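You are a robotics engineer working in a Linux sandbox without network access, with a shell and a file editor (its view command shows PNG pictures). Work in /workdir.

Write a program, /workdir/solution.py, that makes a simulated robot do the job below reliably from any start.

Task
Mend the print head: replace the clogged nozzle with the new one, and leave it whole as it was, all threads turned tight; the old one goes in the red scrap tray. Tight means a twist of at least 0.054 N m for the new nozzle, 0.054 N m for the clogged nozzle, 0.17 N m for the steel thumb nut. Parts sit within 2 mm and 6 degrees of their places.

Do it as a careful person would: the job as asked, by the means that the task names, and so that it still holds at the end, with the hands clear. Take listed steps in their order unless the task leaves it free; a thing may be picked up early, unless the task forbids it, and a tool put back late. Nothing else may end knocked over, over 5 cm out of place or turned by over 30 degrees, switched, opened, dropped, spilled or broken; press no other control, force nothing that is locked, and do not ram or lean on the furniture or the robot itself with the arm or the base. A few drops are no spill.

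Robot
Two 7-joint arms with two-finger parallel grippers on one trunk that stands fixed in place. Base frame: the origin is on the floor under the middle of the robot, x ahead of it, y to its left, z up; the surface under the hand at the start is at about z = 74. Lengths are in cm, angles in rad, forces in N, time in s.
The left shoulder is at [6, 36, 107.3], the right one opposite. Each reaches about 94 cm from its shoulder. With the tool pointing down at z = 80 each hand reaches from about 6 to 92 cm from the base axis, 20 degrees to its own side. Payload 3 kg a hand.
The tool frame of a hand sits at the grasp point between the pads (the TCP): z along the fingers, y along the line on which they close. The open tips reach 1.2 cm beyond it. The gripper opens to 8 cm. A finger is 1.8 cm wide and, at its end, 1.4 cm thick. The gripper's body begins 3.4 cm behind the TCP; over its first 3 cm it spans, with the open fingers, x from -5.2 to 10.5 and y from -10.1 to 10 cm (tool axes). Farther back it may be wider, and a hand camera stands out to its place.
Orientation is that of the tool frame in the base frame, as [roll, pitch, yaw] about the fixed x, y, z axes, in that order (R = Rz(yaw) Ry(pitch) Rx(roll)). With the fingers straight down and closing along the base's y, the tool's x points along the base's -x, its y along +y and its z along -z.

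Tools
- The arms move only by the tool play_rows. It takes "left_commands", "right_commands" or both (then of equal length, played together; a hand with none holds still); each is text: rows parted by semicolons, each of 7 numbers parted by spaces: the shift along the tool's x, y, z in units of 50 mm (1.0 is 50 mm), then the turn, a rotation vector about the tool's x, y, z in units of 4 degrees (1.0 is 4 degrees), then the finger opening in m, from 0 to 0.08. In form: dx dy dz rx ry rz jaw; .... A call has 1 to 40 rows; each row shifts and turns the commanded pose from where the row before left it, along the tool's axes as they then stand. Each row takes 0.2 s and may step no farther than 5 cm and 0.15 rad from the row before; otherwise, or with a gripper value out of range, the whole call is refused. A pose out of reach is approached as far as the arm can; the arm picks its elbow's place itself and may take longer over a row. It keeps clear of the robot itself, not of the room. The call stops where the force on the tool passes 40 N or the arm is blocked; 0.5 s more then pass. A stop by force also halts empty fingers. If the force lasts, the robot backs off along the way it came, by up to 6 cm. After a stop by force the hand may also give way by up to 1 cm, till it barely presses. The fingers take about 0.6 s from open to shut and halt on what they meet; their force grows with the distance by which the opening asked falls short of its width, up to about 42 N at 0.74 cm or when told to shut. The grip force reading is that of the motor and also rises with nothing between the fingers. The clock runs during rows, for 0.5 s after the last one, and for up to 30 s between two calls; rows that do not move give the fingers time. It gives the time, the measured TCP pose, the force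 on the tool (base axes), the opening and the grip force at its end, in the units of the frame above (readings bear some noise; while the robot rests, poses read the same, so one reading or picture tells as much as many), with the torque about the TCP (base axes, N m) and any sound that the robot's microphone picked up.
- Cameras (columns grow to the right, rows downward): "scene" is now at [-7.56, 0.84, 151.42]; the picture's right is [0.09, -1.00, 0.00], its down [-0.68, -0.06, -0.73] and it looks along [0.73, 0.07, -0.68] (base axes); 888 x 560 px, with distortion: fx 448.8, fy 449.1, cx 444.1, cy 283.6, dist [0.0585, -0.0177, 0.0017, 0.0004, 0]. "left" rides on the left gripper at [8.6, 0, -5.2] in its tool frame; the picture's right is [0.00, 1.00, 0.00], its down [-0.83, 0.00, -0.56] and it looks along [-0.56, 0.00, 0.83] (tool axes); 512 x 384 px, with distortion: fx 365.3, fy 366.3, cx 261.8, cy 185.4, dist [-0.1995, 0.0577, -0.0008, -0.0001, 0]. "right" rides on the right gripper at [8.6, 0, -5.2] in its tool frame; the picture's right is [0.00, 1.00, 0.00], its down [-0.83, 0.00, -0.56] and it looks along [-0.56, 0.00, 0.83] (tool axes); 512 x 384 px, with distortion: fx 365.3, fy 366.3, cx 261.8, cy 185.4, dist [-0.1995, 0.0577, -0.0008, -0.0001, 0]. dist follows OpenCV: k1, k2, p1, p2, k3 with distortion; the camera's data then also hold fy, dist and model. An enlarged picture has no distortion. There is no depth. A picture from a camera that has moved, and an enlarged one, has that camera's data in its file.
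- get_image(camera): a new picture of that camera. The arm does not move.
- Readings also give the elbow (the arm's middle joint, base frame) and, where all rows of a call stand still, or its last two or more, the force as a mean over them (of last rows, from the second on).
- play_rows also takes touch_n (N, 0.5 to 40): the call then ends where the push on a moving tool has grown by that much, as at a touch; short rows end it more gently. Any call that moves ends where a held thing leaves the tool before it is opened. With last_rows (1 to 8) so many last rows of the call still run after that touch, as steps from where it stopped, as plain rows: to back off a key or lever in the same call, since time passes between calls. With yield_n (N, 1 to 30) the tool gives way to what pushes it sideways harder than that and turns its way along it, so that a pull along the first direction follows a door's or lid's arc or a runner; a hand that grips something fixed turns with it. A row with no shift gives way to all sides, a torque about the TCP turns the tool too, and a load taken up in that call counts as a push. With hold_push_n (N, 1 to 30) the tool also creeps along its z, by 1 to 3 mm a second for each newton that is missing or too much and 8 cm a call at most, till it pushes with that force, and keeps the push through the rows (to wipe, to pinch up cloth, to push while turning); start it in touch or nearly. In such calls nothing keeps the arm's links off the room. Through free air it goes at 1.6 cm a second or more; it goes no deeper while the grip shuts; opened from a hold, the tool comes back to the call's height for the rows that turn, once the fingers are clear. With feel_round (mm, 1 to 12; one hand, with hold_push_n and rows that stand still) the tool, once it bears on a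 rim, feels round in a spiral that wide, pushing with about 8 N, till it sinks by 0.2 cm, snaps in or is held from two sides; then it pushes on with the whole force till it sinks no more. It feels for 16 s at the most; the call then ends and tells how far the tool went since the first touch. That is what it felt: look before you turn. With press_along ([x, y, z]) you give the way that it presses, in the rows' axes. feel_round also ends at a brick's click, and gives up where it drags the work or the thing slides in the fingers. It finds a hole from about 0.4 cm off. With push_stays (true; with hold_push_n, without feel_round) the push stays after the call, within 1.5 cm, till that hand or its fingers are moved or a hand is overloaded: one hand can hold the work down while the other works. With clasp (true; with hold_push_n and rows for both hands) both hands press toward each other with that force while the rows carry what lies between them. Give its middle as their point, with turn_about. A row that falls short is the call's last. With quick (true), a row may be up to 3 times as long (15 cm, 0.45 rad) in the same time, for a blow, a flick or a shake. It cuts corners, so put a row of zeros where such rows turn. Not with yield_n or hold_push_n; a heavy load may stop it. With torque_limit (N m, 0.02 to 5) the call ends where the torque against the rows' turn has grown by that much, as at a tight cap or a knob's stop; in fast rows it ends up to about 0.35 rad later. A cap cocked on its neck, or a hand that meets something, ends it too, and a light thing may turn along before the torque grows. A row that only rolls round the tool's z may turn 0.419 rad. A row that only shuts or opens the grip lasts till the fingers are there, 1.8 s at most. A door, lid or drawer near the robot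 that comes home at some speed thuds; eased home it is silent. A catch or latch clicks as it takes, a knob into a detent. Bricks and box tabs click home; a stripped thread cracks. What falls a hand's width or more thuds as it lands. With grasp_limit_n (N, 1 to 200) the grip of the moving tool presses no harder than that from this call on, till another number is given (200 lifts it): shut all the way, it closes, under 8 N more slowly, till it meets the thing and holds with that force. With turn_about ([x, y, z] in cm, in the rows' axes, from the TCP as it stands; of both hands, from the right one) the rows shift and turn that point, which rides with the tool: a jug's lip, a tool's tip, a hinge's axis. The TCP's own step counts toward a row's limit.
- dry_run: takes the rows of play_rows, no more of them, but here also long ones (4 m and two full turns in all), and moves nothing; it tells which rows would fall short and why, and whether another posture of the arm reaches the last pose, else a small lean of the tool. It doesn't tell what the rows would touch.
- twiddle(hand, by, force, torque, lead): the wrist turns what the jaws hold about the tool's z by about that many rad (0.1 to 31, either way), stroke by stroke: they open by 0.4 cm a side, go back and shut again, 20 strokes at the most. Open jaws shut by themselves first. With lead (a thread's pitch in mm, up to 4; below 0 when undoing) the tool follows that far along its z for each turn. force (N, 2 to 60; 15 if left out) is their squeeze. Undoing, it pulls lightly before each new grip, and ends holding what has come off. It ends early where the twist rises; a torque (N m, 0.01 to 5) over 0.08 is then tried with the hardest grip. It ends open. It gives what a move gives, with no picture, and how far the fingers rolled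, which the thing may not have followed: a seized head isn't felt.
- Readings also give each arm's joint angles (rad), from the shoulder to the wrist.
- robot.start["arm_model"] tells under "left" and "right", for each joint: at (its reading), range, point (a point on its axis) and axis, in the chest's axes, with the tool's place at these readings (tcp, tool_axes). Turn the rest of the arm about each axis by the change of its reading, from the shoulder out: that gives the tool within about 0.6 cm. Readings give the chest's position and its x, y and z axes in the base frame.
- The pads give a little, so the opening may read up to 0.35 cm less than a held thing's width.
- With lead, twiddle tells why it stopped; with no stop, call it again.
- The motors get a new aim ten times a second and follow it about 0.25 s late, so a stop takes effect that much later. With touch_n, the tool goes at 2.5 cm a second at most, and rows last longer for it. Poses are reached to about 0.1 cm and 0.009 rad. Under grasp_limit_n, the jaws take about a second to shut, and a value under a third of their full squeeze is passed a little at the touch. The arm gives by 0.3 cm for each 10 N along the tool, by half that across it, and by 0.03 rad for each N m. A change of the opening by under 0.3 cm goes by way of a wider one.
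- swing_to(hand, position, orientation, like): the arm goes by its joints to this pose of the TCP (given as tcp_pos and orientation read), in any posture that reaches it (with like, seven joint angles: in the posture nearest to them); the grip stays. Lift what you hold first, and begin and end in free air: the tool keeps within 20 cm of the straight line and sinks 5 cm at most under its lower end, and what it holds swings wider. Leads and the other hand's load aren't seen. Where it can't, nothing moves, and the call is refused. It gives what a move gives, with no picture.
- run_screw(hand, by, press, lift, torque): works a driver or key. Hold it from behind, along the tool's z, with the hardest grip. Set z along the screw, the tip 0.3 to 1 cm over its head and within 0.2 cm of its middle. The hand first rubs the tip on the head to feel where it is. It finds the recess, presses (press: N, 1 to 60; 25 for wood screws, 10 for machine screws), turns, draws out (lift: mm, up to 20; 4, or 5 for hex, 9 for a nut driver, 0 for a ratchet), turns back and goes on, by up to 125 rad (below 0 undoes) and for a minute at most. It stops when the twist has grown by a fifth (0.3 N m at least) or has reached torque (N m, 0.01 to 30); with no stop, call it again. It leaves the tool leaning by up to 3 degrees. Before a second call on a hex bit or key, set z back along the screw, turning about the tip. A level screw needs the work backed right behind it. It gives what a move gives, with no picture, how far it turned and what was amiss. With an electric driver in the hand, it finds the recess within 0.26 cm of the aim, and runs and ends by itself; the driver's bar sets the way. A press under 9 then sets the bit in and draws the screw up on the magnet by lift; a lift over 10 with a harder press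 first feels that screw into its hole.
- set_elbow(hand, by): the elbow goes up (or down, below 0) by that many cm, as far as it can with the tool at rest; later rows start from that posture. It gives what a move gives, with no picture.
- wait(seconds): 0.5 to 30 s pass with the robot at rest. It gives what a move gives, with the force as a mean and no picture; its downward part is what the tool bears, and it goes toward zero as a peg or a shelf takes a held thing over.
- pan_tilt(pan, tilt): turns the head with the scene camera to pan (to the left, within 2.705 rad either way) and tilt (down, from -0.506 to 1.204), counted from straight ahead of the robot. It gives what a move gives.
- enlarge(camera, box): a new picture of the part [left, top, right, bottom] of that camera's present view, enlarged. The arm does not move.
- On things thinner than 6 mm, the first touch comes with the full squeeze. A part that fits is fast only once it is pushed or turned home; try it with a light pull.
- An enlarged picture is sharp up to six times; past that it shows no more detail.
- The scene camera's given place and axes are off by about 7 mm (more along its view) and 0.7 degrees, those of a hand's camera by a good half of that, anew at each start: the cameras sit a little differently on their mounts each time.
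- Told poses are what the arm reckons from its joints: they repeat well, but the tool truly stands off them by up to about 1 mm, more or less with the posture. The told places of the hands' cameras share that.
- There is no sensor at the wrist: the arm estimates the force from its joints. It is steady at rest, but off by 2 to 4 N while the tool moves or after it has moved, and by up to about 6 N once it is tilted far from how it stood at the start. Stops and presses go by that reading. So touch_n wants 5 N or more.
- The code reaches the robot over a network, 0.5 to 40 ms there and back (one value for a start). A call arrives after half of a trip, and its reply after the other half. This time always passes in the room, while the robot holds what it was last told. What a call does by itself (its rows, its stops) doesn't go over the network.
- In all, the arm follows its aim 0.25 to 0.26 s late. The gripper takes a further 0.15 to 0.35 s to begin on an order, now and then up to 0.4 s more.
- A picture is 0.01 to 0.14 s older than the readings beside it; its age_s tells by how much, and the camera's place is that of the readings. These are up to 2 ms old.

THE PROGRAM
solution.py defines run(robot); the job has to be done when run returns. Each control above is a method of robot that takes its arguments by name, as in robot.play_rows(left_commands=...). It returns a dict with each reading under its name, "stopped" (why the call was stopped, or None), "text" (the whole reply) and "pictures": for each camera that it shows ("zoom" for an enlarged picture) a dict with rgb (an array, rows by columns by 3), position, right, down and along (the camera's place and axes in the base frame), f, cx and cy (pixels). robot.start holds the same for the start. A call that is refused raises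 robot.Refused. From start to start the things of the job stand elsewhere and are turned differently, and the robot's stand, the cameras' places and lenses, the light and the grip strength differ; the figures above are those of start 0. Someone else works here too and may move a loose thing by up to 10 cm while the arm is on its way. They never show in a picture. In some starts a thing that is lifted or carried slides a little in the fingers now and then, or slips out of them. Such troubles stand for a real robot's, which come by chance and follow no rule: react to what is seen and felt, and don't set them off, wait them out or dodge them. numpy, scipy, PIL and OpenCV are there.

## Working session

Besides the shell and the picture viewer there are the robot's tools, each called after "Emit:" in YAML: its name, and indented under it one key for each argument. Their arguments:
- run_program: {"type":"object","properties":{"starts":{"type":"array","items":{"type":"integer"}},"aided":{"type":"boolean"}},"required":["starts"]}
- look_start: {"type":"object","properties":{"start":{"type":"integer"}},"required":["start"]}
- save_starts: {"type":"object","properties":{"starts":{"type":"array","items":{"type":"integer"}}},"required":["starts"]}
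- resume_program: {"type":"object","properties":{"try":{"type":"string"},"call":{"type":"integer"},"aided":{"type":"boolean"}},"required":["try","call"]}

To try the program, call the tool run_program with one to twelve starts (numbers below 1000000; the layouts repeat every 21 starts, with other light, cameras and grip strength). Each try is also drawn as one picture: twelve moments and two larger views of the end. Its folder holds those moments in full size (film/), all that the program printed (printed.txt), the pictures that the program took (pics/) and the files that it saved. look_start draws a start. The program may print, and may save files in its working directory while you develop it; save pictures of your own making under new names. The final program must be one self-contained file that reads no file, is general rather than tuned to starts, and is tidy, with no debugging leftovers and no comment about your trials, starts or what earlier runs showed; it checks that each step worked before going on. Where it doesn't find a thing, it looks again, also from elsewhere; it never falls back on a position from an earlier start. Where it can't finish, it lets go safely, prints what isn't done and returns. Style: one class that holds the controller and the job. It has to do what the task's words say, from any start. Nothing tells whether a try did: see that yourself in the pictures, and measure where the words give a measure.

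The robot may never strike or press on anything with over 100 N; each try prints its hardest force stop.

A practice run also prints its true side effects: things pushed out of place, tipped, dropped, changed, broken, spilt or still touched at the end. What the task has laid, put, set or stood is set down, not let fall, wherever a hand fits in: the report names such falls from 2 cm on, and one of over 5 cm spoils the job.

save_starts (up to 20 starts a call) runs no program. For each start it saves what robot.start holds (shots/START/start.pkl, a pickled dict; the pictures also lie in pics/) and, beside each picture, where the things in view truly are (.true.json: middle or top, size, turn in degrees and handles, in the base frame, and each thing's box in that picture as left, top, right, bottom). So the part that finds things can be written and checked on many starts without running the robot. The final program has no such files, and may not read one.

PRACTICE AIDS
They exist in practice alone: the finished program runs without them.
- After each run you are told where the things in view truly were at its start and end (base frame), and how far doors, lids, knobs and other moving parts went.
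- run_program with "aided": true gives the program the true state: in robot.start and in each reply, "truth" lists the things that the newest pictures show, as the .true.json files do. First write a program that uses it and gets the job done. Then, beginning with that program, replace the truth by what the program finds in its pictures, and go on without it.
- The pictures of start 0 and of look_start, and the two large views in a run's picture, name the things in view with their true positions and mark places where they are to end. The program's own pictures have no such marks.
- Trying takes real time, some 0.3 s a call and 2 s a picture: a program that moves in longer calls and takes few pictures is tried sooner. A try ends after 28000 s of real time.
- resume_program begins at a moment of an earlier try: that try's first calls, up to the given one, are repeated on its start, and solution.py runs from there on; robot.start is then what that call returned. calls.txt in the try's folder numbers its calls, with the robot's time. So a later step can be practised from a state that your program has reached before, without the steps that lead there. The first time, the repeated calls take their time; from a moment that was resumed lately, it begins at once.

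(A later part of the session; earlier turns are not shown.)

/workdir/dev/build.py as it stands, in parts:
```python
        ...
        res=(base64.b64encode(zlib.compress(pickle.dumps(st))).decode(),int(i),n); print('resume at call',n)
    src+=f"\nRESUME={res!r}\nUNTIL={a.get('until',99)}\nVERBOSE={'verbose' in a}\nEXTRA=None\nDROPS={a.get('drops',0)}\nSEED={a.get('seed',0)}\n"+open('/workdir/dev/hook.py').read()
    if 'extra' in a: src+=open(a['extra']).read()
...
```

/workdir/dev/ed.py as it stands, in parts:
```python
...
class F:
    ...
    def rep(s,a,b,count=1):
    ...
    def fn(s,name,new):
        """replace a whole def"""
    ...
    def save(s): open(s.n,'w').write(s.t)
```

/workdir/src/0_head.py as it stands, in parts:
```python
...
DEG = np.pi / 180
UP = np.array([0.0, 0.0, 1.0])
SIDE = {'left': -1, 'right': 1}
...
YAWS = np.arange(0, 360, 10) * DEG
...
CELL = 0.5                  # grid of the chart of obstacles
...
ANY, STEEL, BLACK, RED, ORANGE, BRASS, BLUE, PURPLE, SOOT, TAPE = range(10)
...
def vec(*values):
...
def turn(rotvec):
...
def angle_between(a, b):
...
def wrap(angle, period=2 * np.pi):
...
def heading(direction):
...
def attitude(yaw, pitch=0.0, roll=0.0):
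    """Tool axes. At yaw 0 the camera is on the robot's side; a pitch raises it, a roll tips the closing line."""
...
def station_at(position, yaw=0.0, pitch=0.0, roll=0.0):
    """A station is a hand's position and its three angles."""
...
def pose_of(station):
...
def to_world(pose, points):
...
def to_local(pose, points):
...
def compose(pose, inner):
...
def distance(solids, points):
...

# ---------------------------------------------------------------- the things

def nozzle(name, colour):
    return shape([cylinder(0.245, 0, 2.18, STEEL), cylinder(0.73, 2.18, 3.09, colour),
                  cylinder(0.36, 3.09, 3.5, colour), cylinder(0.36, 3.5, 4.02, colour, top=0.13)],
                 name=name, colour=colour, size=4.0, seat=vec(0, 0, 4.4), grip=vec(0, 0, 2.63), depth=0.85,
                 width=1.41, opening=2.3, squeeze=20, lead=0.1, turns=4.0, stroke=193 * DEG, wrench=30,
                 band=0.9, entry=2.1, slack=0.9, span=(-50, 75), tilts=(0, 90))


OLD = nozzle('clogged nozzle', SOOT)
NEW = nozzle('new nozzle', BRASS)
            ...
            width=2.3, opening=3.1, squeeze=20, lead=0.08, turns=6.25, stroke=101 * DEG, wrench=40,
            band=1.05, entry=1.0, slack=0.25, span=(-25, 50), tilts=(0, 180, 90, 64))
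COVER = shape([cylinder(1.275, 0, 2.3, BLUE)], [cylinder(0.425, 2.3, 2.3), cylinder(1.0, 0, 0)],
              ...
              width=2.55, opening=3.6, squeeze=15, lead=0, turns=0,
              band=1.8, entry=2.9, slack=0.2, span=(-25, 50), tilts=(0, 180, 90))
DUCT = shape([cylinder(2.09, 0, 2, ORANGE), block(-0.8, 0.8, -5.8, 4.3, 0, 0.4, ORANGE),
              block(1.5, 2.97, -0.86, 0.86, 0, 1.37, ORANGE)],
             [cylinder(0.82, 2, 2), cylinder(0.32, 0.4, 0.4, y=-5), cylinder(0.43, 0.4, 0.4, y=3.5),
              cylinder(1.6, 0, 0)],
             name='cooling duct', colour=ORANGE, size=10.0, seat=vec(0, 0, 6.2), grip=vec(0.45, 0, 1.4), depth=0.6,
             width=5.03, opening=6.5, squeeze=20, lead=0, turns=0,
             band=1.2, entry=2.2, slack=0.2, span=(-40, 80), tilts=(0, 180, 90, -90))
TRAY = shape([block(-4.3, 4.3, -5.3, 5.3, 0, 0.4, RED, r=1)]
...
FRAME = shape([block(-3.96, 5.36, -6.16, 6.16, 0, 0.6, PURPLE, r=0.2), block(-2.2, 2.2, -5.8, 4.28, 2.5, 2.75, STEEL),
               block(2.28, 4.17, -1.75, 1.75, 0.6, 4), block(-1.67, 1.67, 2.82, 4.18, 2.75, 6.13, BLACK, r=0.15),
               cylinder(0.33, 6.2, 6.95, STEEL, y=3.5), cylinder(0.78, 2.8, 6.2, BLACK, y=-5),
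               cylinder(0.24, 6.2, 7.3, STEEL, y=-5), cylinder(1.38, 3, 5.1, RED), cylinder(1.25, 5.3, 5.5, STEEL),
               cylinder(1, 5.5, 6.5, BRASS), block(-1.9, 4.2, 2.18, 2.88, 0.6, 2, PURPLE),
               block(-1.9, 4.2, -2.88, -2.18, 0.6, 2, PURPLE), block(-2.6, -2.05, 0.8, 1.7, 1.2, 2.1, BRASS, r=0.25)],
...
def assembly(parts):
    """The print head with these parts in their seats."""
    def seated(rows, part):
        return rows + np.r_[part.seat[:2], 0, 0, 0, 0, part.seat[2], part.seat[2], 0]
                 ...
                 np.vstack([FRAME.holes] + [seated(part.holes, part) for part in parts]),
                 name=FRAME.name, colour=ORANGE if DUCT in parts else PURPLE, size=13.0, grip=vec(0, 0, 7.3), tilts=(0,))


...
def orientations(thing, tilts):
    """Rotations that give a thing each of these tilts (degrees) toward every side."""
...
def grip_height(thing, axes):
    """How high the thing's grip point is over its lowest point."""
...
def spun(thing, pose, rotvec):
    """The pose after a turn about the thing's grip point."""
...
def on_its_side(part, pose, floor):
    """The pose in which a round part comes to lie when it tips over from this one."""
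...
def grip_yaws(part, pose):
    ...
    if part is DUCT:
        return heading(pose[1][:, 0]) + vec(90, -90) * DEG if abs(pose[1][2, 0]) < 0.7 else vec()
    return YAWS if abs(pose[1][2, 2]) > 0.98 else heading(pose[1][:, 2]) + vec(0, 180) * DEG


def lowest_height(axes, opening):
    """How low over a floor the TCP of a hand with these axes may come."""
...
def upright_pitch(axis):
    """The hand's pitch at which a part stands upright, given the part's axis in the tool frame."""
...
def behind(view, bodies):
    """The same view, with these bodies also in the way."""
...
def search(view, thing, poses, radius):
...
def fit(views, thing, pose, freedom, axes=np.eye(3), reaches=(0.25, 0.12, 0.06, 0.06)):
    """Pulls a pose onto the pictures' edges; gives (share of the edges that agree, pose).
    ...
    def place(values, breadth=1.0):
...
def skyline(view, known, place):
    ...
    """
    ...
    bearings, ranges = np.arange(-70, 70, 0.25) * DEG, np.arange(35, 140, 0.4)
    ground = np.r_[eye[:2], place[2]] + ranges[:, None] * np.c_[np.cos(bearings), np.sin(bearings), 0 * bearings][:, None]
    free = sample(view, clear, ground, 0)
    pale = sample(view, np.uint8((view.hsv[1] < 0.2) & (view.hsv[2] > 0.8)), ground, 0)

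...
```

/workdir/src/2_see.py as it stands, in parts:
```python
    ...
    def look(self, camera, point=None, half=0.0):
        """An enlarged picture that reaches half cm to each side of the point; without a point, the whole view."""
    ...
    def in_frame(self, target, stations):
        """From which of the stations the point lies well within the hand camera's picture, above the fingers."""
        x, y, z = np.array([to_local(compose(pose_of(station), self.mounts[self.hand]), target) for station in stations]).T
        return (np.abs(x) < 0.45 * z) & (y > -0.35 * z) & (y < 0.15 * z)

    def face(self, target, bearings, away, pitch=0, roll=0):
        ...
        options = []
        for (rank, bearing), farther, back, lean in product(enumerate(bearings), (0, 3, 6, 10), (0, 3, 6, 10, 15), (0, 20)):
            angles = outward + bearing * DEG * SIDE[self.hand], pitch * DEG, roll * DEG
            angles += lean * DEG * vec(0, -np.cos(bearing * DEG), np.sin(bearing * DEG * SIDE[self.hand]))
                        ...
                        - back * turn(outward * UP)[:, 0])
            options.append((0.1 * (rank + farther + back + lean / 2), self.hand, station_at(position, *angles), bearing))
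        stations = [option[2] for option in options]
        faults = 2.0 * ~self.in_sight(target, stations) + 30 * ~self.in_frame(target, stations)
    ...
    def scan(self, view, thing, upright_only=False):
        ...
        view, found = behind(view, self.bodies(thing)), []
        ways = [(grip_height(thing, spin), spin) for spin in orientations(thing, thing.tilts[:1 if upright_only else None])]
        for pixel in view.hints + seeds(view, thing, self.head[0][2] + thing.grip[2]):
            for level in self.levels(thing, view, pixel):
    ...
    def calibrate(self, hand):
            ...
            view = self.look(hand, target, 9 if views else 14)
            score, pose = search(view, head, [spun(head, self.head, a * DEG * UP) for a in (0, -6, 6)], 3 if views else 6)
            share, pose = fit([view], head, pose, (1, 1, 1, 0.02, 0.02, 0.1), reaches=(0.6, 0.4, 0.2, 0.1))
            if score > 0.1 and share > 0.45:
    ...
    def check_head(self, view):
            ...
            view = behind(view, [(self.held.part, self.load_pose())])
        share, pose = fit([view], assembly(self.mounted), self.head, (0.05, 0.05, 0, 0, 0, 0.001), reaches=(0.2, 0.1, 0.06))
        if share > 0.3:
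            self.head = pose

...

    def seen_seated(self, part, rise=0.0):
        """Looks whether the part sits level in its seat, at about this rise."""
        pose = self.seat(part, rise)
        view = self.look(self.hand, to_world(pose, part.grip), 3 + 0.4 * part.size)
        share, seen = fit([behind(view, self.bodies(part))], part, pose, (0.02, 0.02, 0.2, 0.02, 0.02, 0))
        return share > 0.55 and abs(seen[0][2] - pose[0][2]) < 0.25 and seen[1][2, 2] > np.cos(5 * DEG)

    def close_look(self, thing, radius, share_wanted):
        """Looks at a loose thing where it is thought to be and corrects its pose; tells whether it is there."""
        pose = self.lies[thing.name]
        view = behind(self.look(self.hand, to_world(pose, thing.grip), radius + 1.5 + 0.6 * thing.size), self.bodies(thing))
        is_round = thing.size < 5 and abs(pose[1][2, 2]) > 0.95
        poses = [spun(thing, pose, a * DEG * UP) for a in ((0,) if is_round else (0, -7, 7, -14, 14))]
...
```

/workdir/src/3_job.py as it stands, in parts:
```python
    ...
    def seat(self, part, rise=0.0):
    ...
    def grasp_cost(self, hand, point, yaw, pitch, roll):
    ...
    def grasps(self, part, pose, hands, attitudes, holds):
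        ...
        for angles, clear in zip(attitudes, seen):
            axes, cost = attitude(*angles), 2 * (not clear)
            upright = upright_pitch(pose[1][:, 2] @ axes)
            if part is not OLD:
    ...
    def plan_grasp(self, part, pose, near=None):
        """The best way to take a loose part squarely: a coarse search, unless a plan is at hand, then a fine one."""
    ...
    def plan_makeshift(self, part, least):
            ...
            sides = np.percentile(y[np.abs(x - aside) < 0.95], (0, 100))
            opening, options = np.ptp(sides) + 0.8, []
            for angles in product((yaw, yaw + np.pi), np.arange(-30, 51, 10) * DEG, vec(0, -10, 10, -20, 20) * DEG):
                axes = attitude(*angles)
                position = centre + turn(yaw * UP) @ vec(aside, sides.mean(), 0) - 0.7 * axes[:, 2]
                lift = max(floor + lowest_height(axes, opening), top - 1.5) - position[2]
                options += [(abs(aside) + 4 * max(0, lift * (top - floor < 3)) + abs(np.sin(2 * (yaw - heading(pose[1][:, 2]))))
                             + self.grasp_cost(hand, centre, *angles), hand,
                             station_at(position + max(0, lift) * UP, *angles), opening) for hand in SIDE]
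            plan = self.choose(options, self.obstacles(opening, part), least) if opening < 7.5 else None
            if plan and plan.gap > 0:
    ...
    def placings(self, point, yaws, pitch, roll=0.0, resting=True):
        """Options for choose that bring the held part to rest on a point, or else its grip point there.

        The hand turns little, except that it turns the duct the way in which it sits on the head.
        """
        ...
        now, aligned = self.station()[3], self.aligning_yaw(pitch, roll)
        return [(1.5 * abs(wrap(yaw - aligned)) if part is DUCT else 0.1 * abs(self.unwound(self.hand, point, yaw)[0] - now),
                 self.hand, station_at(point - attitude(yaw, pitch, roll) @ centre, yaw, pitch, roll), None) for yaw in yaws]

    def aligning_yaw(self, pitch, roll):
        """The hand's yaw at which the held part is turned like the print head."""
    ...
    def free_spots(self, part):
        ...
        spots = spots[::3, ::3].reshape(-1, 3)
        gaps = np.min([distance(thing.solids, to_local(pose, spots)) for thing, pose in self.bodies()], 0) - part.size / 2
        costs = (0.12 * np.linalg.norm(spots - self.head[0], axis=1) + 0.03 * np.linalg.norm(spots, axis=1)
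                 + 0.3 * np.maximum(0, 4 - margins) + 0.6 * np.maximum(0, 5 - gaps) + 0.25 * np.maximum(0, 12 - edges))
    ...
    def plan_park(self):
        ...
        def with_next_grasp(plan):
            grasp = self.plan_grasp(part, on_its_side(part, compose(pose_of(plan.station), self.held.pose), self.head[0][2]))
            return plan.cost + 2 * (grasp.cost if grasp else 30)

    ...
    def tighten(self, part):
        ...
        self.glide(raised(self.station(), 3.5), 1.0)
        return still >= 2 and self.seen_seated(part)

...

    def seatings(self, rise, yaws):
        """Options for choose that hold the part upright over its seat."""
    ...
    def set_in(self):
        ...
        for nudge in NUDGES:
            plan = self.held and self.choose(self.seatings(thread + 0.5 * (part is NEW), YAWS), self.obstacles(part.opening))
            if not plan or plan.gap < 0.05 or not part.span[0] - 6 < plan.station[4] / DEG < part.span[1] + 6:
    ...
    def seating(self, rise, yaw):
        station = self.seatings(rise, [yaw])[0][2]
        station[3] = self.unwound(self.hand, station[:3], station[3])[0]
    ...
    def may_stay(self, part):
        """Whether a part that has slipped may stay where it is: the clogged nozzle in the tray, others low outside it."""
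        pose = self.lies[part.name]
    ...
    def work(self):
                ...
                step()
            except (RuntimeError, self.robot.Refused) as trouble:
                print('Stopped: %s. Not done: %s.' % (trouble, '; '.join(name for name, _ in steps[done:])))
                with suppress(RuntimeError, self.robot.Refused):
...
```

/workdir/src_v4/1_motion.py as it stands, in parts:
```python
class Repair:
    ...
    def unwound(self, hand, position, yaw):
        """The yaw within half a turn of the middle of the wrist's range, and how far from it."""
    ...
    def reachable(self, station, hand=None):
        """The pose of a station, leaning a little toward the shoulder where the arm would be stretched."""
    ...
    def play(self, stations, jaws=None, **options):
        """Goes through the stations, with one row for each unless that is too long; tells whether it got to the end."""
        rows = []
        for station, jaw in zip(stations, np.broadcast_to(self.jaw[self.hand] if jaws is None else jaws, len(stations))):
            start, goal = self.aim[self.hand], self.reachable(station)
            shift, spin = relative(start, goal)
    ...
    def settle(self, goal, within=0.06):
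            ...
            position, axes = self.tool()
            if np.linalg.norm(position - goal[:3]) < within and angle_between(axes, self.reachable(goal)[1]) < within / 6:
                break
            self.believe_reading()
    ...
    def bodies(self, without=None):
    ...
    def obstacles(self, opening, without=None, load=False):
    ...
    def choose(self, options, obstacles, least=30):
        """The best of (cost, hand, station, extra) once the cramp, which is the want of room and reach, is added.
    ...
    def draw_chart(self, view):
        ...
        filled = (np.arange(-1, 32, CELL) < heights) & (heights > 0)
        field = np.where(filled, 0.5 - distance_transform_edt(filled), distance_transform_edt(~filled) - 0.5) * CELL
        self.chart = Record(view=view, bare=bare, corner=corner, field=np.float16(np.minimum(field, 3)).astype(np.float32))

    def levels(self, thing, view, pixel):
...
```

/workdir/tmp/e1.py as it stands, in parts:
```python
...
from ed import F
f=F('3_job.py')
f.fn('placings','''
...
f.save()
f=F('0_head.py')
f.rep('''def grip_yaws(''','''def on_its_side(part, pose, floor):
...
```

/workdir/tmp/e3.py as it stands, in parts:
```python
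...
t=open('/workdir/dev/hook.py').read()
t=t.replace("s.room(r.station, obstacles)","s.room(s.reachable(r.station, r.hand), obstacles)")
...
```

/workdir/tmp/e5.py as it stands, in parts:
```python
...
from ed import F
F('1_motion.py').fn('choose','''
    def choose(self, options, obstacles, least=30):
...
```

```bash
cd /workdir && cp -r src src_v5 && cat > tmp/e2.py <<'E'
import sys; sys.path.insert(0,'/workdir/dev')
from ed import F
h=F('0_head.py')
h.rep("""                 name=FRAME.name, colour=ORANGE if DUCT in parts else PURPLE, size=13.0, grip=vec(0, 0, 7.3), tilts=(0,))""",
"""                 name=FRAME.name, colour=ORANGE if DUCT in parts else PURPLE,
                 size=13.0, grip=vec(0, 0, 7.3), tilts=(0,))""")
h.rep("""    ground = np.r_[eye[:2], place[2]] + ranges[:, None] * np.c_[np.cos(bearings), np.sin(bearings), 0 * bearings][:, None]
""","""    directions = np.c_[np.cos(bearings), np.sin(bearings), 0 * bearings]
    ground = np.r_[eye[:2], place[2]] + ranges[:, None] * directions[:, None]
""")
h.rep("band=0.9, entry=2.1, slack=0.9, span=(-50, 75), tilts=(0, 90))","band=0.9, entry=2.1, slack=0.9, span=(-50, 75), tilts=(0, 90), keyed=0)")
h.rep("span=(-25, 50), tilts=(0, 180, 90, 64))","span=(-25, 50), tilts=(0, 180, 90, 64), keyed=0)")
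h.rep("span=(-25, 50), tilts=(0, 180, 90))","span=(-25, 50), tilts=(0, 180, 90), keyed=0.3)")
h.rep("span=(-40, 80), tilts=(0, 180, 90, -90))","span=(-40, 80), tilts=(0, 180, 90, -90), keyed=1.5)")
h.rep("""# ---------------------------------------------------------------- the things
""","""# ---------------------------------------------------------------- the things
#
# seat: a part's origin in the head's frame       grip: the middle of the band by which it is held
# band, width: that band's height and breadth     depth: how far beyond the TCP the grip point is held
# opening: the fingers' opening round it          squeeze, wrench: the grip force to carry it and to turn it
# lead, turns: its thread                         stroke: the turn of one grip, some teeth and a half
# entry: how far it slides into its seat          slack: how far over the seat it may come to rest
# span: the hand's pitches that can stand it up   tilts: how it can rest on the bench (both in degrees)
# keyed: how much its turn about the upright counts
""")
h.rep("return YAWS if abs(pose[1][2, 2]) > 0.98 else heading(pose[1][:, 2]) + vec(0, 180) * DEG",
"""if abs(pose[1][2, 2]) > 0.98:
        return heading(pose[1][:, 0]) + YAWS
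    return heading(pose[1][:, 2]) + vec(0, 180) * DEG""")
h.save()

m=F('1_motion.py')
m.rep("""        rows = []
        for station, jaw in zip(stations, np.broadcast_to(self.jaw[self.hand] if jaws is None else jaws, len(stations))):
""","""        rows, jaws = [], self.jaw[self.hand] if jaws is None else jaws
        for station, jaw in zip(stations, np.broadcast_to(jaws, len(stations))):
""")
m.rep("""            if np.linalg.norm(position - goal[:3]) < within and angle_between(axes, self.reachable(goal)[1]) < within / 6:
""","""            if max(np.linalg.norm(position - goal[:3]), 6 * angle_between(axes, self.reachable(goal)[1])) < within:
""")
m.rep("""        field = np.where(filled, 0.5 - distance_transform_edt(filled), distance_transform_edt(~filled) - 0.5) * CELL
        self.chart = Record(view=view, bare=bare, corner=corner, field=np.float16(np.minimum(field, 3)).astype(np.float32))
""","""        field = np.where(filled, 0.5 - distance_transform_edt(filled), distance_transform_edt(~filled) - 0.5) * CELL
        self.chart = Record(view=view, bare=bare, corner=corner, field=np.float32(np.minimum(field, 3)))
""")
m.save()

s=F('2_see.py')
s.rep("""        x, y, z = np.array([to_local(compose(pose_of(station), self.mounts[self.hand]), target) for station in stations]).T
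""","""        cameras = [compose(pose_of(station), self.mounts[self.hand]) for station in stations]
        x, y, z = np.array([to_local(camera, target) for camera in cameras]).T
""")
s.rep("""        for (rank, bearing), farther, back, lean in product(enumerate(bearings), (0, 3, 6, 10), (0, 3, 6, 10, 15), (0, 20)):
""","""        for bearing, farther, back, lean in product(bearings, (0, 3, 6, 10), (0, 3, 6, 10, 15), (0, 20)):
""")
s.rep("""            options.append((0.1 * (rank + farther + back + lean / 2), self.hand, station_at(position, *angles), bearing))
""","""            cost = 0.1 * (bearings.index(bearing) + farther + back + lean / 2)
            options.append((cost, self.hand, station_at(position, *angles), bearing))
""")
s.rep("""        ways = [(grip_height(thing, spin), spin) for spin in orientations(thing, thing.tilts[:1 if upright_only else None])]
""","""        spins = orientations(thing, (0,) if upright_only else thing.tilts)
        ways = [(grip_height(thing, spin), spin) for spin in spins]
""")
s.rep("""            score, pose = search(view, head, [spun(head, self.head, a * DEG * UP) for a in (0, -6, 6)], 3 if views else 6)
""","""            guesses = [spun(head, self.head, a * DEG * UP) for a in (0, -6, 6)]
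            score, pose = search(view, head, guesses, 3 if views else 6)
""")
s.rep("""        share, pose = fit([view], assembly(self.mounted), self.head, (0.05, 0.05, 0, 0, 0, 0.001), reaches=(0.2, 0.1, 0.06))
""","""        share, pose = fit([view], assembly(self.mounted), self.head, (0.05, 0.05, 0, 0, 0, 0.001),
                          reaches=(0.2, 0.1, 0.06))
""")
s.rep("""        view = behind(self.look(self.hand, to_world(pose, thing.grip), radius + 1.5 + 0.6 * thing.size), self.bodies(thing))
""","""        view = self.look(self.hand, to_world(pose, thing.grip), radius + 1.5 + 0.6 * thing.size)
        view = behind(view, self.bodies(thing))
""")
s.fn('seen_seated','''
    def seen_seated(self, part, rise=0.0):
        """Looks whether the part sits level in its seat, no higher than about this rise."""
        pose = self.seat(part, rise)
        view = behind(self.look(self.hand, to_world(pose, part.grip), 3 + 0.4 * part.size), self.bodies(part))
        sight = turn(heading(pose[0] - view.pose[0]) * UP)
        share, seen = fit([view], part, pose, (0.03, 0.1, 0.2, 0.02, 0.02, 0), sight)
        return share > 0.55 and -0.45 < seen[0][2] - pose[0][2] < 0.25 and seen[1][2, 2] > np.cos(5 * DEG)
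''')
s.save()

j=F('3_job.py')
j.rep("""            axes, cost = attitude(*angles), 2 * (not clear)
""","""            axes = attitude(*angles)
            cost = 2 * (not clear) + part.keyed * abs(np.cos(angles[0] - heading(pose[1][:, 0])))
""")
j.rep("""            opening, options = np.ptp(sides) + 0.8, []
""","""            opening, options = np.ptp(sides) + 0.8, []
            cost = abs(aside) + abs(np.sin(2 * (yaw - heading(pose[1][:, 2]))))
""")
j.rep("""                lift = max(floor + lowest_height(axes, opening), top - 1.5) - position[2]
                options += [(abs(aside) + 4 * max(0, lift * (top - floor < 3)) + abs(np.sin(2 * (yaw - heading(pose[1][:, 2]))))
                             + self.grasp_cost(hand, centre, *angles), hand,
                             station_at(position + max(0, lift) * UP, *angles), opening) for hand in SIDE]
""","""                lift = max(0, max(floor + lowest_height(axes, opening), top - 1.5) - position[2])
                options += [(cost + 4 * lift * (top - floor < 3) + self.grasp_cost(hand, centre, *angles), hand,
                             station_at(position + lift * UP, *angles), opening) for hand in SIDE]
""")
j.rep("The hand turns little, except that it turns the duct the way in which it sits on the head.",
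      "The hand turns little, except that it turns a keyed part the way in which it sits on the head.")
j.rep("""        return [(1.5 * abs(wrap(yaw - aligned)) if part is DUCT else 0.1 * abs(self.unwound(self.hand, point, yaw)[0] - now),
                 self.hand, station_at(point - attitude(yaw, pitch, roll) @ centre, yaw, pitch, roll), None) for yaw in yaws]
""","""        return [(part.keyed * abs(wrap(yaw - aligned)) + 0.1 * abs(self.unwound(self.hand, point, yaw)[0] - now),
                 self.hand, station_at(point - attitude(yaw, pitch, roll) @ centre, yaw, pitch, roll), None)
                for yaw in yaws]
""")
j.rep("""        gaps = np.min([distance(thing.solids, to_local(pose, spots)) for thing, pose in self.bodies()], 0) - part.size / 2
""","""        gaps = np.min([distance(body.solids, to_local(pose, spots)) for body, pose in self.bodies()], 0) - part.size / 2
""")
j.rep("""            grasp = self.plan_grasp(part, on_its_side(part, compose(pose_of(plan.station), self.held.pose), self.head[0][2]))
""","""            lying = on_its_side(part, compose(pose_of(plan.station), self.held.pose), self.head[0][2])
            grasp = self.plan_grasp(part, lying)
""")
j.fn('seatings','''
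    def seatings(self, rise, yaw=None):
        """Options for choose that hold the part upright over its seat; the duct fits at one yaw only."""
        part, axes = self.held.part, self.held.pose[1]
        pitch, roll = upright_pitch(axes[:, 2]), -np.arcsin(axes[1, 2])
        aligned = self.aligning_yaw(pitch, roll)
        yaws = [aligned] if part is DUCT else aligned + YAWS if yaw is None else [yaw]
        return self.placings(to_world(self.seat(part, rise), part.grip), yaws, pitch, roll, resting=False)
''')
j.rep("self.seatings(rise, [yaw])[0][2]","self.seatings(rise, yaw)[0][2]")
j.rep("self.choose(self.seatings(thread + 0.5 * (part is NEW), YAWS), self.obstacles(part.opening))","self.choose(self.seatings(thread + 0.5 * (part is NEW)), self.obstacles(part.opening))")
j.rep('''"""Whether a part that has slipped may stay where it is: the clogged nozzle in the tray, others low outside it."""''',
      '''"""Whether a part that has slipped may stay there: the clogged nozzle in the tray, others low outside it."""''')
j.rep("""            except (RuntimeError, self.robot.Refused) as trouble:
""","""            except Exception as trouble:
""")
j.save()
E
python3 tmp/e2.py && python3 dev/build.py final && awk 'length>120 {print FNR": "$0}' solution.py; python3 -m pyflakes solution.py 2>&1 | head; grep -n "TAPE" solution.py | head; grep -n "face(" solution.py
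```

```text
python3.13: No module named pyflakes
26:ANY, STEEL, BLACK, RED, ORANGE, BRASS, BLUE, PURPLE, SOOT, TAPE = range(10)
421:    return palette(view)[thing.colour] & ~palette(view)[TAPE] & ~silhouettes(view, view.blockers, 0.2, [thing.colour])
637:def silhouettes(view, bodies, margin, colours=range(TAPE)):
1041:    def face(self, target, bearings, away, pitch=0, roll=0):
1149:            if self.face(target + 4 * UP, [bearing], away - 4, pitch, roll) is None:
1242:            if self.face(last, bearings, 24, 10) is not None:
1249:            if self.face(to_world(self.head, vec(x, y, 0)), (120, 150, 90, 180), 27, 25) is not None:
1277:                bearing = self.face(centre, bearings, 15 + 0.4 * part.size)
1757:            if self.face(self.seat(DUCT)[0], (0, 40, -40, 80), 20) is not None and self.seen_seated(DUCT):
```

```bash
cd /workdir && python3 - <<'E'
import ast,re,collections
src=open('solution.py').read(); t=ast.parse(src)
cnt=collections.Counter(re.findall(r'[A-Za-z_]\w*',src))
for n in ast.walk(t):
    if isinstance(n,(ast.FunctionDef,ast.ClassDef)) and cnt[n.name]<2: print('unused def',n.name)
    if isinstance(n,(ast.Import,ast.ImportFrom)):
        for a in n.names:
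            if cnt[a.asname or a.name]<2: print('unused import',a.name)
    if isinstance(n,ast.FunctionDef):
        loads={x.id for x in ast.walk(n) if isinstance(x,ast.Name) and isinstance(x.ctx,ast.Load)}
        st={x.id for x in ast.walk(n) if isinstance(x,ast.Name) and isinstance(x.ctx,ast.Store)}|{a.arg for a in n.args.args}
        u=st-loads-{'_','self'}
        if u: print(n.name,'unused',u)
for n in t.body:
    if isinstance(n,ast.Assign):
        for x in ast.walk(n.targets[0]):
            if isinstance(x,ast.Name) and cnt[x.id]<2: print('unused const',x.id)
attrs=set(re.findall(r'self\.(\w+) *=',src))
for a in attrs:
    if len(re.findall(r'\.%s\b'%a,src))<3: print('attr',a,len(re.findall(r'\.%s\b'%a,src)))
for k in 'colour size seat grip depth width opening squeeze lead turns stroke wrench band entry slack span tilts keyed'.split(): print(k,len(re.findall(r'\.%s\b'%k,src)),end='; ')
E
grep -n "print(" solution.py
```

```text
unused def __init__
colour 5; size 20; seat 24; grip 30; depth 2; width 25; opening 10; squeeze 1; lead 11; turns 6; stroke 6; wrench 1; band 3; entry 3; slack 2; span 4; tilts 4; keyed 2; 1793:                print('Stopped: %s. Not done: %s.' % (trouble, '; '.join(name for name, _ in steps[done:])))
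1797:        print('The nozzle is changed and the print head is together again.')
```

Emit:
run_program:
  starts: [200,201,202,203,204,205,206,207,208,209,210,211]

```text
start 200: the program ran to its end; ended at 738 s after 396 calls; force stops 0; side effects: none; picture: runs/052_start200/film.png
truly, at the start (base frame, cm): cooling duct middle [76.4, 5.2, 81.2], turned -90.0 degrees; new nozzle middle [75.8, -14.4, 76.0], turned -143.0 degrees; silicone heater cover middle [76.0, 6.0, 80.7], turned -90.0 degrees; steel thumb nut middle [76.0, 1.0, 81.5], turned -90.0 degrees; clogged nozzle middle [76.0, 6.0, 80.4], turned -90.0 degrees; red scrap tray top [77.0, 21.5, 74.4], turned -90.0 degrees; printed plant pot middle [65.0, -24.0, 76.4], turned -90.0 degrees; red scrap tray middle [77.0, 21.5, 75.2], turned -90.0 degrees; printed impeller middle [65.0, -33.0, 75.3], turned -70.0 degrees
truly, at the end (base frame, cm): cooling duct middle [76.5, 5.3, 81.2], turned -90.0 degrees; new nozzle middle [76.0, 6.0, 80.4], turned -137.0 degrees; silicone heater cover middle [76.0, 6.0, 80.7], turned -90.0 degrees; steel thumb nut middle [76.0, 1.0, 81.5], turned -44.0 degrees; clogged nozzle middle [77.4, 21.7, 75.2], turned 159.0 degrees; red scrap tray top [77.0, 21.5, 74.4], turned -90.0 degrees
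truly, parts that move: small shipping carton left bottom flap turns from 90 (shut) to 0 (open) degrees: 0 at the start, 0 to 0 on the way, 0 at the end; small shipping carton left wall turns from 90 (shut) to 0 (open) degrees: 2 at the start, 2 to 2 on the way, 2 at the end; small shipping carton left top flap turns from 90 (shut) to 0 (open) degrees: 0 at the start, 0 to 0 on the way, 0 at the end; small shipping carton front top flap turns from 90 (shut) to 0 (open) degrees: 0 at the start, 0 to 0 on the way, 0 at the end
The nozzle is changed and the print head is together again.

start 201: the program ran to its end; ended at 658 s after 339 calls; force stops 0; side effects: none; picture: runs/052_start201/film.png
truly, at the start (base frame, cm): cooling duct middle [68.0, -9.4, 81.2], turned -45.0 degrees; new nozzle middle [85.3, -11.5, 76.0], turned 30.0 degrees; silicone heater cover middle [67.2, -9.2, 80.7], turned -45.0 degrees; steel thumb nut middle [70.7, -12.7, 81.5], turned -45.0 degrees; clogged nozzle middle [67.2, -9.2, 80.4], turned -45.0 degrees; red scrap tray top [75.8, -3.2, 74.4], turned 131.0 degrees; leaflet middle [85.4, 14.4, 87.3], turned -39.0 degrees; red scrap tray middle [75.8, -3.2, 75.2], turned 131.0 degrees
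truly, at the end (base frame, cm): cooling duct middle [68.0, -9.4, 81.2], turned -45.0 degrees; new nozzle middle [67.2, -9.2, 80.4], turned 14.0 degrees; silicone heater cover middle [67.2, -9.2, 80.7], turned -44.0 degrees; steel thumb nut middle [70.7, -12.7, 81.5], turned -11.0 degrees; clogged nozzle middle [74.4, -3.6, 75.1], turned 111.0 degrees; red scrap tray top [75.8, -3.2, 74.4], turned 131.0 degrees
truly, parts that move: small shipping carton left top flap turns from 90 (shut) to 0 (open) degrees: 0 at the start, 0 to 0 on the way, 0 at the end; small shipping carton left wall turns from 90 (shut) to 0 (open) degrees: 2 at the start, 2 to 2 on the way, 2 at the end; small shipping carton front top flap turns from 90 (shut) to 0 (open) degrees: 0 at the start, 0 to 0 on the way, 0 at the end
The nozzle is changed and the print head is together again.

start 202: the program ran to its end; ended at 675 s after 343 calls; force stops 0; side effects: none; picture: runs/052_start202/film.png
truly, at the start (base frame, cm): cooling duct middle [76.4, 0.2, 81.2], turned -90.0 degrees; new nozzle middle [65.1, -19.9, 76.0], turned -38.0 degrees; silicone heater cover middle [76.0, 1.0, 80.7], turned -90.0 degrees; steel thumb nut middle [76.0, -4.0, 81.5], turned -90.0 degrees; clogged nozzle middle [76.0, 1.0, 80.4], turned -90.0 degrees; red scrap tray top [77.0, 16.5, 74.4], turned -90.0 degrees; printed plant pot middle [65.0, -29.0, 76.4], turned -90.0 degrees; printed impeller middle [65.0, -38.0, 75.3], turned -70.0 degrees; shipping label middle [84.2, -34.3, 81.5], turned -45.0 degrees; small shipping carton left bottom flap middle [64.5, -53.0, 74.8], turned to 0.0 degrees (shut 90.0, open 0.0); label feeder middle [86.1, -32.4, 77.7], turned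 -45.0 degrees
truly, at the end (base frame, cm): cooling duct middle [76.5, 0.2, 81.2], turned -90.0 degrees; new nozzle middle [76.0, 1.0, 80.4], turned -34.0 degrees; silicone heater cover middle [76.0, 1.0, 80.7], turned -90.0 degrees; steel thumb nut middle [76.0, -4.0, 81.5], turned -84.0 degrees; clogged nozzle middle [76.5, 16.0, 75.1], turned 141.0 degrees; red scrap tray top [77.0, 16.5, 74.4], turned -90.0 degrees; printed impeller middle [65.0, -38.0, 75.3], turned -70.0 degrees; printed plant pot middle [65.0, -29.0, 76.4], turned -90.0 degrees
truly, parts that move: small shipping carton left bottom flap turns from 90 (shut) to 0 (open) degrees: 0 at the start, 0 to 0 on the way, 0 at the end; small shipping carton left wall turns from 90 (shut) to 0 (open) degrees: 2 at the start, 2 to 2 on the way, 2 at the end; small shipping carton front bottom flap turns from 90 (shut) to 0 (open) degrees: 0 at the start, 0 to 0 on the way, 0 at the end; small shipping carton left top flap turns from 90 (shut) to 0 (open) degrees: 0 at the start, 0 to 0 on the way, 0 at the end
The nozzle is changed and the print head is together again.

start 203: the program ran to its end; ended at 884 s after 485 calls; force stops 0; side effects: none; picture: runs/052_start203/film.png
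truly, at the start (base frame, cm): cooling duct middle [76.4, 5.2, 81.2], turned -90.0 degrees; new nozzle middle [92.4, -13.4, 76.0], turned -5.0 degrees; silicone heater cover middle [76.0, 6.0, 80.7], turned -90.0 degrees; steel thumb nut middle [76.0, 1.0, 81.5], turned -90.0 degrees; clogged nozzle middle [76.0, 6.0, 80.4], turned -90.0 degrees; red scrap tray top [77.0, 21.5, 74.4], turned -90.0 degrees; printed plant pot middle [65.0, -24.0, 76.4], turned -90.0 degrees; red scrap tray middle [77.0, 21.5, 75.2], turned -90.0 degrees; printed impeller middle [65.0, -33.0, 75.3], turned -70.0 degrees; shipping label middle [84.2, -29.3, 81.5], turned -45.0 degrees
truly, at the end (base frame, cm): cooling duct middle [76.5, 5.3, 81.2], turned -90.0 degrees; new nozzle middle [76.0, 6.0, 80.4], turned 64.0 degrees; silicone heater cover middle [76.0, 6.0, 80.7], turned -90.0 degrees; steel thumb nut middle [76.0, 1.0, 81.5], turned 59.0 degrees; clogged nozzle middle [77.8, 21.8, 75.2], turned 152.0 degrees; red scrap tray top [77.0, 21.5, 74.4], turned -90.0 degrees; small shipping carton left bottom flap middle [64.5, -48.0, 74.8], turned to 0.0 degrees (shut 90.0, open 0.0)
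truly, parts that move: small shipping carton left bottom flap turns from 90 (shut) to 0 (open) degrees: 0 at the start, 0 to 0 on the way, 0 at the end; small shipping carton left top flap turns from 90 (shut) to 0 (open) degrees: 0 at the start, 0 to 0 on the way, 0 at the end; small shipping carton left wall turns from 90 (shut) to 0 (open) degrees: 2 at the start, 2 to 2 on the way, 2 at the end; small shipping carton front top flap turns from 90 (shut) to 0 (open) degrees: 0 at the start, 0 to 0 on the way, 0 at the end
The nozzle is changed and the print head is together again.

start 204: the program ran to its end; ended at 653 s after 335 calls; force stops 0; side effects: none; picture: runs/052_start204/film.png
truly, at the start (base frame, cm): cooling duct middle [68.0, -9.4, 81.2], turned -45.0 degrees; new nozzle middle [71.5, 1.5, 76.0], turned 68.0 degrees; silicone heater cover middle [67.2, -9.2, 80.7], turned -45.0 degrees; steel thumb nut middle [70.7, -12.7, 81.5], turned -45.0 degrees; clogged nozzle middle [67.2, -9.2, 80.4], turned -45.0 degrees; red scrap tray top [56.9, 2.5, 74.4], turned -45.0 degrees; red scrap tray middle [56.9, 2.5, 75.2], turned -45.0 degrees; leaflet middle [86.0, 12.2, 87.3], turned -40.0 degrees; printed plant pot middle [80.6, -38.2, 76.4], turned -45.0 degrees
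truly, at the end (base frame, cm): cooling duct middle [68.1, -9.4, 81.2], turned -45.0 degrees; new nozzle middle [67.2, -9.2, 80.4], turned 73.0 degrees; silicone heater cover middle [67.2, -9.2, 80.7], turned -45.0 degrees; steel thumb nut middle [70.7, -12.7, 81.5], turned -1.0 degrees; clogged nozzle middle [56.2, 1.7, 75.1], turned -59.0 degrees; red scrap tray top [56.9, 2.5, 74.4], turned -45.0 degrees
truly, parts that move: small shipping carton left wall turns from 90 (shut) to 0 (open) degrees: 2 at the start, 2 to 2 on the way, 2 at the end; small shipping carton left bottom flap turns from 90 (shut) to 0 (open) degrees: 0 at the start, 0 to 0 on the way, 0 at the end; small shipping carton left top flap turns from 90 (shut) to 0 (open) degrees: 0 at the start, 0 to 0 on the way, 0 at the end
The nozzle is changed and the print head is together again.

start 205: the program ran to its end; ended at 654 s after 341 calls; force stops 0; side effects: none; picture: runs/052_start205/film.png
truly, at the start (base frame, cm): cooling duct middle [68.0, -9.4, 81.2], turned -45.0 degrees; new nozzle middle [78.2, -3.0, 76.0], turned -101.0 degrees; silicone heater cover middle [67.2, -9.2, 80.7], turned -45.0 degrees; steel thumb nut middle [70.7, -12.7, 81.5], turned -45.0 degrees; clogged nozzle middle [67.2, -9.2, 80.4], turned -45.0 degrees; red scrap tray top [56.9, 2.5, 74.4], turned -45.0 degrees; red scrap tray middle [56.9, 2.5, 75.2], turned -45.0 degrees; leaflet middle [86.9, 10.2, 87.3], turned -38.0 degrees; printed plant pot middle [80.6, -38.2, 76.4], turned -45.0 degrees
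truly, at the end (base frame, cm): cooling duct middle [68.1, -9.4, 81.2], turned -45.0 degrees; new nozzle middle [67.2, -9.2, 80.4], turned -97.0 degrees; silicone heater cover middle [67.2, -9.2, 80.7], turned -45.0 degrees; steel thumb nut middle [70.7, -12.7, 81.5], turned -8.0 degrees; clogged nozzle middle [56.5, 2.3, 75.1], turned 120.0 degrees; red scrap tray top [56.9, 2.5, 74.4], turned -45.0 degrees
truly, parts that move: small shipping carton left wall turns from 90 (shut) to 0 (open) degrees: 2 at the start, 2 to 2 on the way, 2 at the end; small shipping carton left bottom flap turns from 90 (shut) to 0 (open) degrees: 0 at the start, 0 to 0 on the way, 0 at the end; small shipping carton left top flap turns from 90 (shut) to 0 (open) degrees: 0 at the start, 0 to 0 on the way, 0 at the end
The nozzle is changed and the print head is together again.

start 206: the program ran to its end; ended at 678 s after 350 calls; force stops 0; side effects: none; picture: runs/052_start206/film.png
truly, at the start (base frame, cm): cooling duct middle [76.4, 10.2, 81.2], turned -90.0 degrees; new nozzle middle [85.9, 28.2, 76.0], turned 59.0 degrees; silicone heater cover middle [76.0, 11.0, 80.7], turned -90.0 degrees; steel thumb nut middle [76.0, 6.0, 81.5], turned -90.0 degrees; clogged nozzle middle [76.0, 11.0, 80.4], turned -90.0 degrees; red scrap tray top [77.0, 26.5, 74.4], turned -90.0 degrees; printed plant pot middle [65.0, -19.0, 76.4], turned -90.0 degrees; printed impeller middle [65.0, -28.0, 75.3], turned -70.0 degrees; shipping label middle [84.2, -24.3, 81.5], turned -45.0 degrees
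truly, at the end (base frame, cm): cooling duct middle [76.5, 10.3, 81.2], turned -90.0 degrees; new nozzle middle [76.0, 11.0, 80.4], turned 60.0 degrees; silicone heater cover middle [76.0, 11.0, 80.7], turned -118.0 degrees; steel thumb nut middle [76.0, 6.0, 81.5], turned -98.0 degrees; clogged nozzle middle [77.6, 25.9, 75.1], turned 151.0 degrees; red scrap tray top [77.0, 26.5, 74.4], turned -90.0 degrees; small shipping carton left bottom flap middle [64.5, -43.0, 74.8], turned to 0.0 degrees (shut 90.0, open 0.0)
truly, parts that move: small shipping carton left bottom flap turns from 90 (shut) to 0 (open) degrees: 0 at the start, 0 to 0 on the way, 0 at the end; small shipping carton front bottom flap turns from 90 (shut) to 0 (open) degrees: 0 at the start, 0 to 0 on the way, 0 at the end; small shipping carton left wall turns from 90 (shut) to 0 (open) degrees: 2 at the start, 2 to 2 on the way, 2 at the end; small shipping carton left top flap turns from 90 (shut) to 0 (open) degrees: 0 at the start, 0 to 0 on the way, 0 at the end
The nozzle is changed and the print head is together again.

start 207: the program ran to its end; ended at 732 s after 371 calls; force stops 0; side effects: none; picture: runs/052_start207/film.png
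truly, at the start (base frame, cm): cooling duct middle [76.4, 10.2, 81.2], turned -90.0 degrees; new nozzle middle [68.7, 19.8, 76.0], turned -70.0 degrees; steel thumb nut middle [76.0, 6.0, 81.5], turned -90.0 degrees; red scrap tray top [77.0, 26.5, 74.4], turned -90.0 degrees; printed plant pot middle [65.0, -19.0, 76.4], turned -90.0 degrees; red scrap tray middle [77.0, 26.5, 75.2], turned -90.0 degrees; printed impeller middle [65.0, -28.0, 75.3], turned -70.0 degrees
truly, at the end (base frame, cm): cooling duct middle [76.5, 10.3, 81.2], turned -90.0 degrees; new nozzle middle [76.0, 11.0, 80.4], turned -70.0 degrees; silicone heater cover middle [76.0, 11.0, 80.7], turned -90.0 degrees; steel thumb nut middle [76.0, 6.0, 81.5], turned 112.0 degrees; clogged nozzle middle [77.3, 26.8, 75.2], turned 149.0 degrees; red scrap tray top [77.0, 26.5, 74.4], turned -90.0 degrees; small shipping carton left bottom flap middle [64.5, -43.0, 74.8], turned to 0.0 degrees (shut 90.0, open 0.0)
truly, parts that move: small shipping carton left bottom flap turns from 90 (shut) to 0 (open) degrees: 0 at the start, 0 to 0 on the way, 0 at the end; small shipping carton left wall turns from 90 (shut) to 0 (open) degrees: 2 at the start, 2 to 2 on the way, 2 at the end; small shipping carton left top flap turns from 90 (shut) to 0 (open) degrees: 0 at the start, 0 to 0 on the way, 0 at the end; small shipping carton front bottom flap turns from 90 (shut) to 0 (open) degrees: 0 at the start, 0 to 0 on the way, 0 at the end; small shipping carton front top flap turns from 90 (shut) to 0 (open) degrees: 0 at the start, 0 to 0 on the way, 0 at the end
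The nozzle is changed and the print head is together again.

start 208: the program ran to its end; ended at 662 s after 346 calls; force stops 0; side effects: none; picture: runs/052_start208/film.png
truly, at the start (base frame, cm): cooling duct middle [75.1, -2.3, 81.2], turned -45.0 degrees; new nozzle middle [68.6, -8.4, 76.0], turned 176.0 degrees; silicone heater cover middle [74.2, -2.1, 80.7], turned -45.0 degrees; steel thumb nut middle [77.8, -5.7, 81.5], turned -45.0 degrees; clogged nozzle middle [74.2, -2.1, 80.4], turned -45.0 degrees; red scrap tray top [64.0, 9.5, 74.4], turned -45.0 degrees; red scrap tray middle [64.0, 9.5, 75.2], turned -45.0 degrees; printed plant pot middle [87.7, -31.1, 76.4], turned -45.0 degrees
truly, at the end (base frame, cm): cooling duct middle [75.1, -2.4, 81.2], turned -45.0 degrees; new nozzle middle [74.2, -2.1, 80.4], turned -178.0 degrees; silicone heater cover middle [74.2, -2.1, 80.7], turned -45.0 degrees; steel thumb nut middle [77.8, -5.7, 81.5], turned 1.0 degrees; clogged nozzle middle [63.7, 9.4, 75.2], turned -49.0 degrees; red scrap tray top [64.0, 9.5, 74.4], turned -45.0 degrees
truly, parts that move: small shipping carton left wall turns from 90 (shut) to 0 (open) degrees: 2 at the start, 2 to 2 on the way, 2 at the end; small shipping carton left bottom flap turns from 90 (shut) to 0 (open) degrees: 0 at the start, 0 to 0 on the way, 0 at the end; small shipping carton left top flap turns from 90 (shut) to 0 (open) degrees: 0 at the start, 0 to 0 on the way, 0 at the end
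The nozzle is changed and the print head is together again.

start 209: the program ran to its end; ended at 717 s after 350 calls; force stops 0; side effects: none; picture: runs/052_start209/film.png
truly, at the start (base frame, cm): cooling duct middle [81.4, 10.2, 81.2], turned -90.0 degrees; new nozzle middle [77.3, 12.3, 76.6], turned -53.0 degrees; silicone heater cover middle [81.0, 11.0, 80.7], turned -90.0 degrees; steel thumb nut middle [81.0, 6.0, 81.5], turned -90.0 degrees; clogged nozzle middle [81.0, 11.0, 80.4], turned -90.0 degrees; red scrap tray top [82.0, 26.5, 74.4], turned -90.0 degrees; printed plant pot middle [70.0, -19.0, 76.4], turned -90.0 degrees; printed impeller middle [70.0, -28.0, 75.3], turned -70.0 degrees; shipping label middle [89.2, -24.3, 81.5], turned -45.0 degrees; small shipping carton left bottom flap middle [69.5, -43.0, 74.8], turned to 0.0 degrees (shut 90.0, open 0.0)
truly, at the end (base frame, cm): cooling duct middle [81.4, 10.3, 81.2], turned -90.0 degrees; new nozzle middle [81.0, 11.0, 80.4], turned -54.0 degrees; silicone heater cover middle [81.0, 11.0, 80.7], turned -90.0 degrees; steel thumb nut middle [81.0, 6.0, 81.5], turned -44.0 degrees; clogged nozzle middle [81.8, 26.0, 75.1], turned 170.0 degrees; red scrap tray top [82.0, 26.5, 74.4], turned -90.0 degrees
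truly, parts that move: small shipping carton left bottom flap turns from 90 (shut) to 0 (open) degrees: 0 at the start, 0 to 0 on the way, 0 at the end; small shipping carton left wall turns from 90 (shut) to 0 (open) degrees: 2 at the start, 2 to 2 on the way, 2 at the end; small shipping carton left top flap turns from 90 (shut) to 0 (open) degrees: 0 at the start, 0 to 0 on the way, 0 at the end
The nozzle is changed and the print head is together again.

start 210: the program ran to its end; ended at 683 s after 337 calls; force stops 0; side effects: none; picture: runs/052_start210/film.png
truly, at the start (base frame, cm): cooling duct middle [76.4, 0.2, 81.2], turned -90.0 degrees; new nozzle middle [66.3, -16.8, 76.0], turned -162.0 degrees; silicone heater cover middle [76.0, 1.0, 80.7], turned -90.0 degrees; steel thumb nut middle [76.0, -4.0, 81.5], turned -90.0 degrees; clogged nozzle middle [76.0, 1.0, 80.4], turned -90.0 degrees; red scrap tray top [77.0, 16.5, 74.4], turned -90.0 degrees; printed plant pot middle [65.0, -29.0, 76.4], turned -90.0 degrees; printed impeller middle [65.0, -38.0, 75.3], turned -70.0 degrees; red scrap tray middle [77.0, 16.5, 75.2], turned -90.0 degrees; shipping label middle [84.2, -34.3, 81.5], turned -45.0 degrees; small shipping carton left bottom flap middle [64.5, -53.0, 74.8], turned to 0.0 degrees (shut 90.0, open 0.0)
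truly, at the end (base frame, cm): cooling duct middle [76.4, 0.3, 81.2], turned -90.0 degrees; new nozzle middle [76.0, 1.0, 80.4], turned -163.0 degrees; silicone heater cover middle [76.0, 1.0, 80.7], turned -90.0 degrees; steel thumb nut middle [76.0, -4.0, 81.5], turned -57.0 degrees; clogged nozzle middle [79.0, 16.2, 75.2], turned 152.0 degrees; red scrap tray top [77.0, 16.5, 74.4], turned -90.0 degrees; printed impeller middle [65.0, -38.0, 75.3], turned -70.0 degrees; printed plant pot middle [65.0, -29.0, 76.4], turned -90.0 degrees
truly, parts that move: small shipping carton left bottom flap turns from 90 (shut) to 0 (open) degrees: 0 at the start, 0 to 0 on the way, 0 at the end; small shipping carton left wall turns from 90 (shut) to 0 (open) degrees: 2 at the start, 2 to 2 on the way, 2 at the end; small shipping carton left top flap turns from 90 (shut) to 0 (open) degrees: 0 at the start, 0 to 0 on the way, 0 at the end; small shipping carton front bottom flap turns from 90 (shut) to 0 (open) degrees: 0 at the start, 0 to 0 on the way, 0 at the end
The nozzle is changed and the print head is together again.

start 211: the program ran to its end; ended at 660 s after 340 calls; force stops 0; side effects: none; picture: runs/052_start211/film.png
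truly, at the start (base frame, cm): cooling duct middle [76.4, 5.2, 81.2], turned -90.0 degrees; new nozzle middle [66.4, 17.8, 76.0], turned -64.0 degrees; silicone heater cover middle [76.0, 6.0, 80.7], turned -90.0 degrees; steel thumb nut middle [76.0, 1.0, 81.5], turned -90.0 degrees; clogged nozzle middle [76.0, 6.0, 80.4], turned -90.0 degrees; red scrap tray top [77.0, 21.5, 74.4], turned -90.0 degrees; printed plant pot middle [65.0, -24.0, 76.4], turned -90.0 degrees; shipping label middle [84.2, -29.3, 81.5], turned -45.0 degrees; printed impeller middle [65.0, -33.0, 75.3], turned -70.0 degrees; label feeder middle [86.1, -27.4, 77.7], turned -45.0 degrees; red scrap tray middle [77.0, 21.5, 75.2], turned -90.0 degrees
truly, at the end (base frame, cm): cooling duct middle [76.4, 5.2, 81.2], turned -90.0 degrees; new nozzle middle [76.0, 6.0, 80.4], turned -64.0 degrees; silicone heater cover middle [76.0, 6.0, 80.7], turned -90.0 degrees; steel thumb nut middle [76.0, 1.0, 81.5], turned -99.0 degrees; clogged nozzle middle [78.0, 21.9, 75.2], turned 152.0 degrees; red scrap tray top [77.0, 21.5, 74.4], turned -90.0 degrees; small shipping carton left bottom flap middle [64.5, -48.0, 74.8], turned to 0.0 degrees (shut 90.0, open 0.0)
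truly, parts that move: small shipping carton left bottom flap turns from 90 (shut) to 0 (open) degrees: 0 at the start, 0 to 0 on the way, 0 at the end; small shipping carton left wall turns from 90 (shut) to 0 (open) degrees: 2 at the start, 2 to 2 on the way, 2 at the end; small shipping carton left top flap turns from 90 (shut) to 0 (open) degrees: 0 at the start, 0 to 0 on the way, 0 at the end
The nozzle is changed and the print head is together again.
```

```bash
cd /workdir && cp solution.py tmp/solution_v6.py && head -5 runs/052_start203/calls.txt | cut -c1-250; for s in $(seq 200 211); do echo $s waits=$(grep -c " wait" runs/052_start$s/calls.txt) $(grep -ci "left the tool\|thud" runs/052_start$s/calls.txt) ; done
```

```text
1 2.0 s play_rows
2 4.7 s play_rows
3 4.7 s enlarge
4 34.7 s enlarge
5 42.2 s enlarge
200 waits=0 0
201 waits=0 0
202 waits=0 0
203 waits=0 0
204 waits=0 0
205 waits=0 0
206 waits=0 0
207 waits=1 0
208 waits=0 0
209 waits=0 0
210 waits=0 0
211 waits=0 0
```

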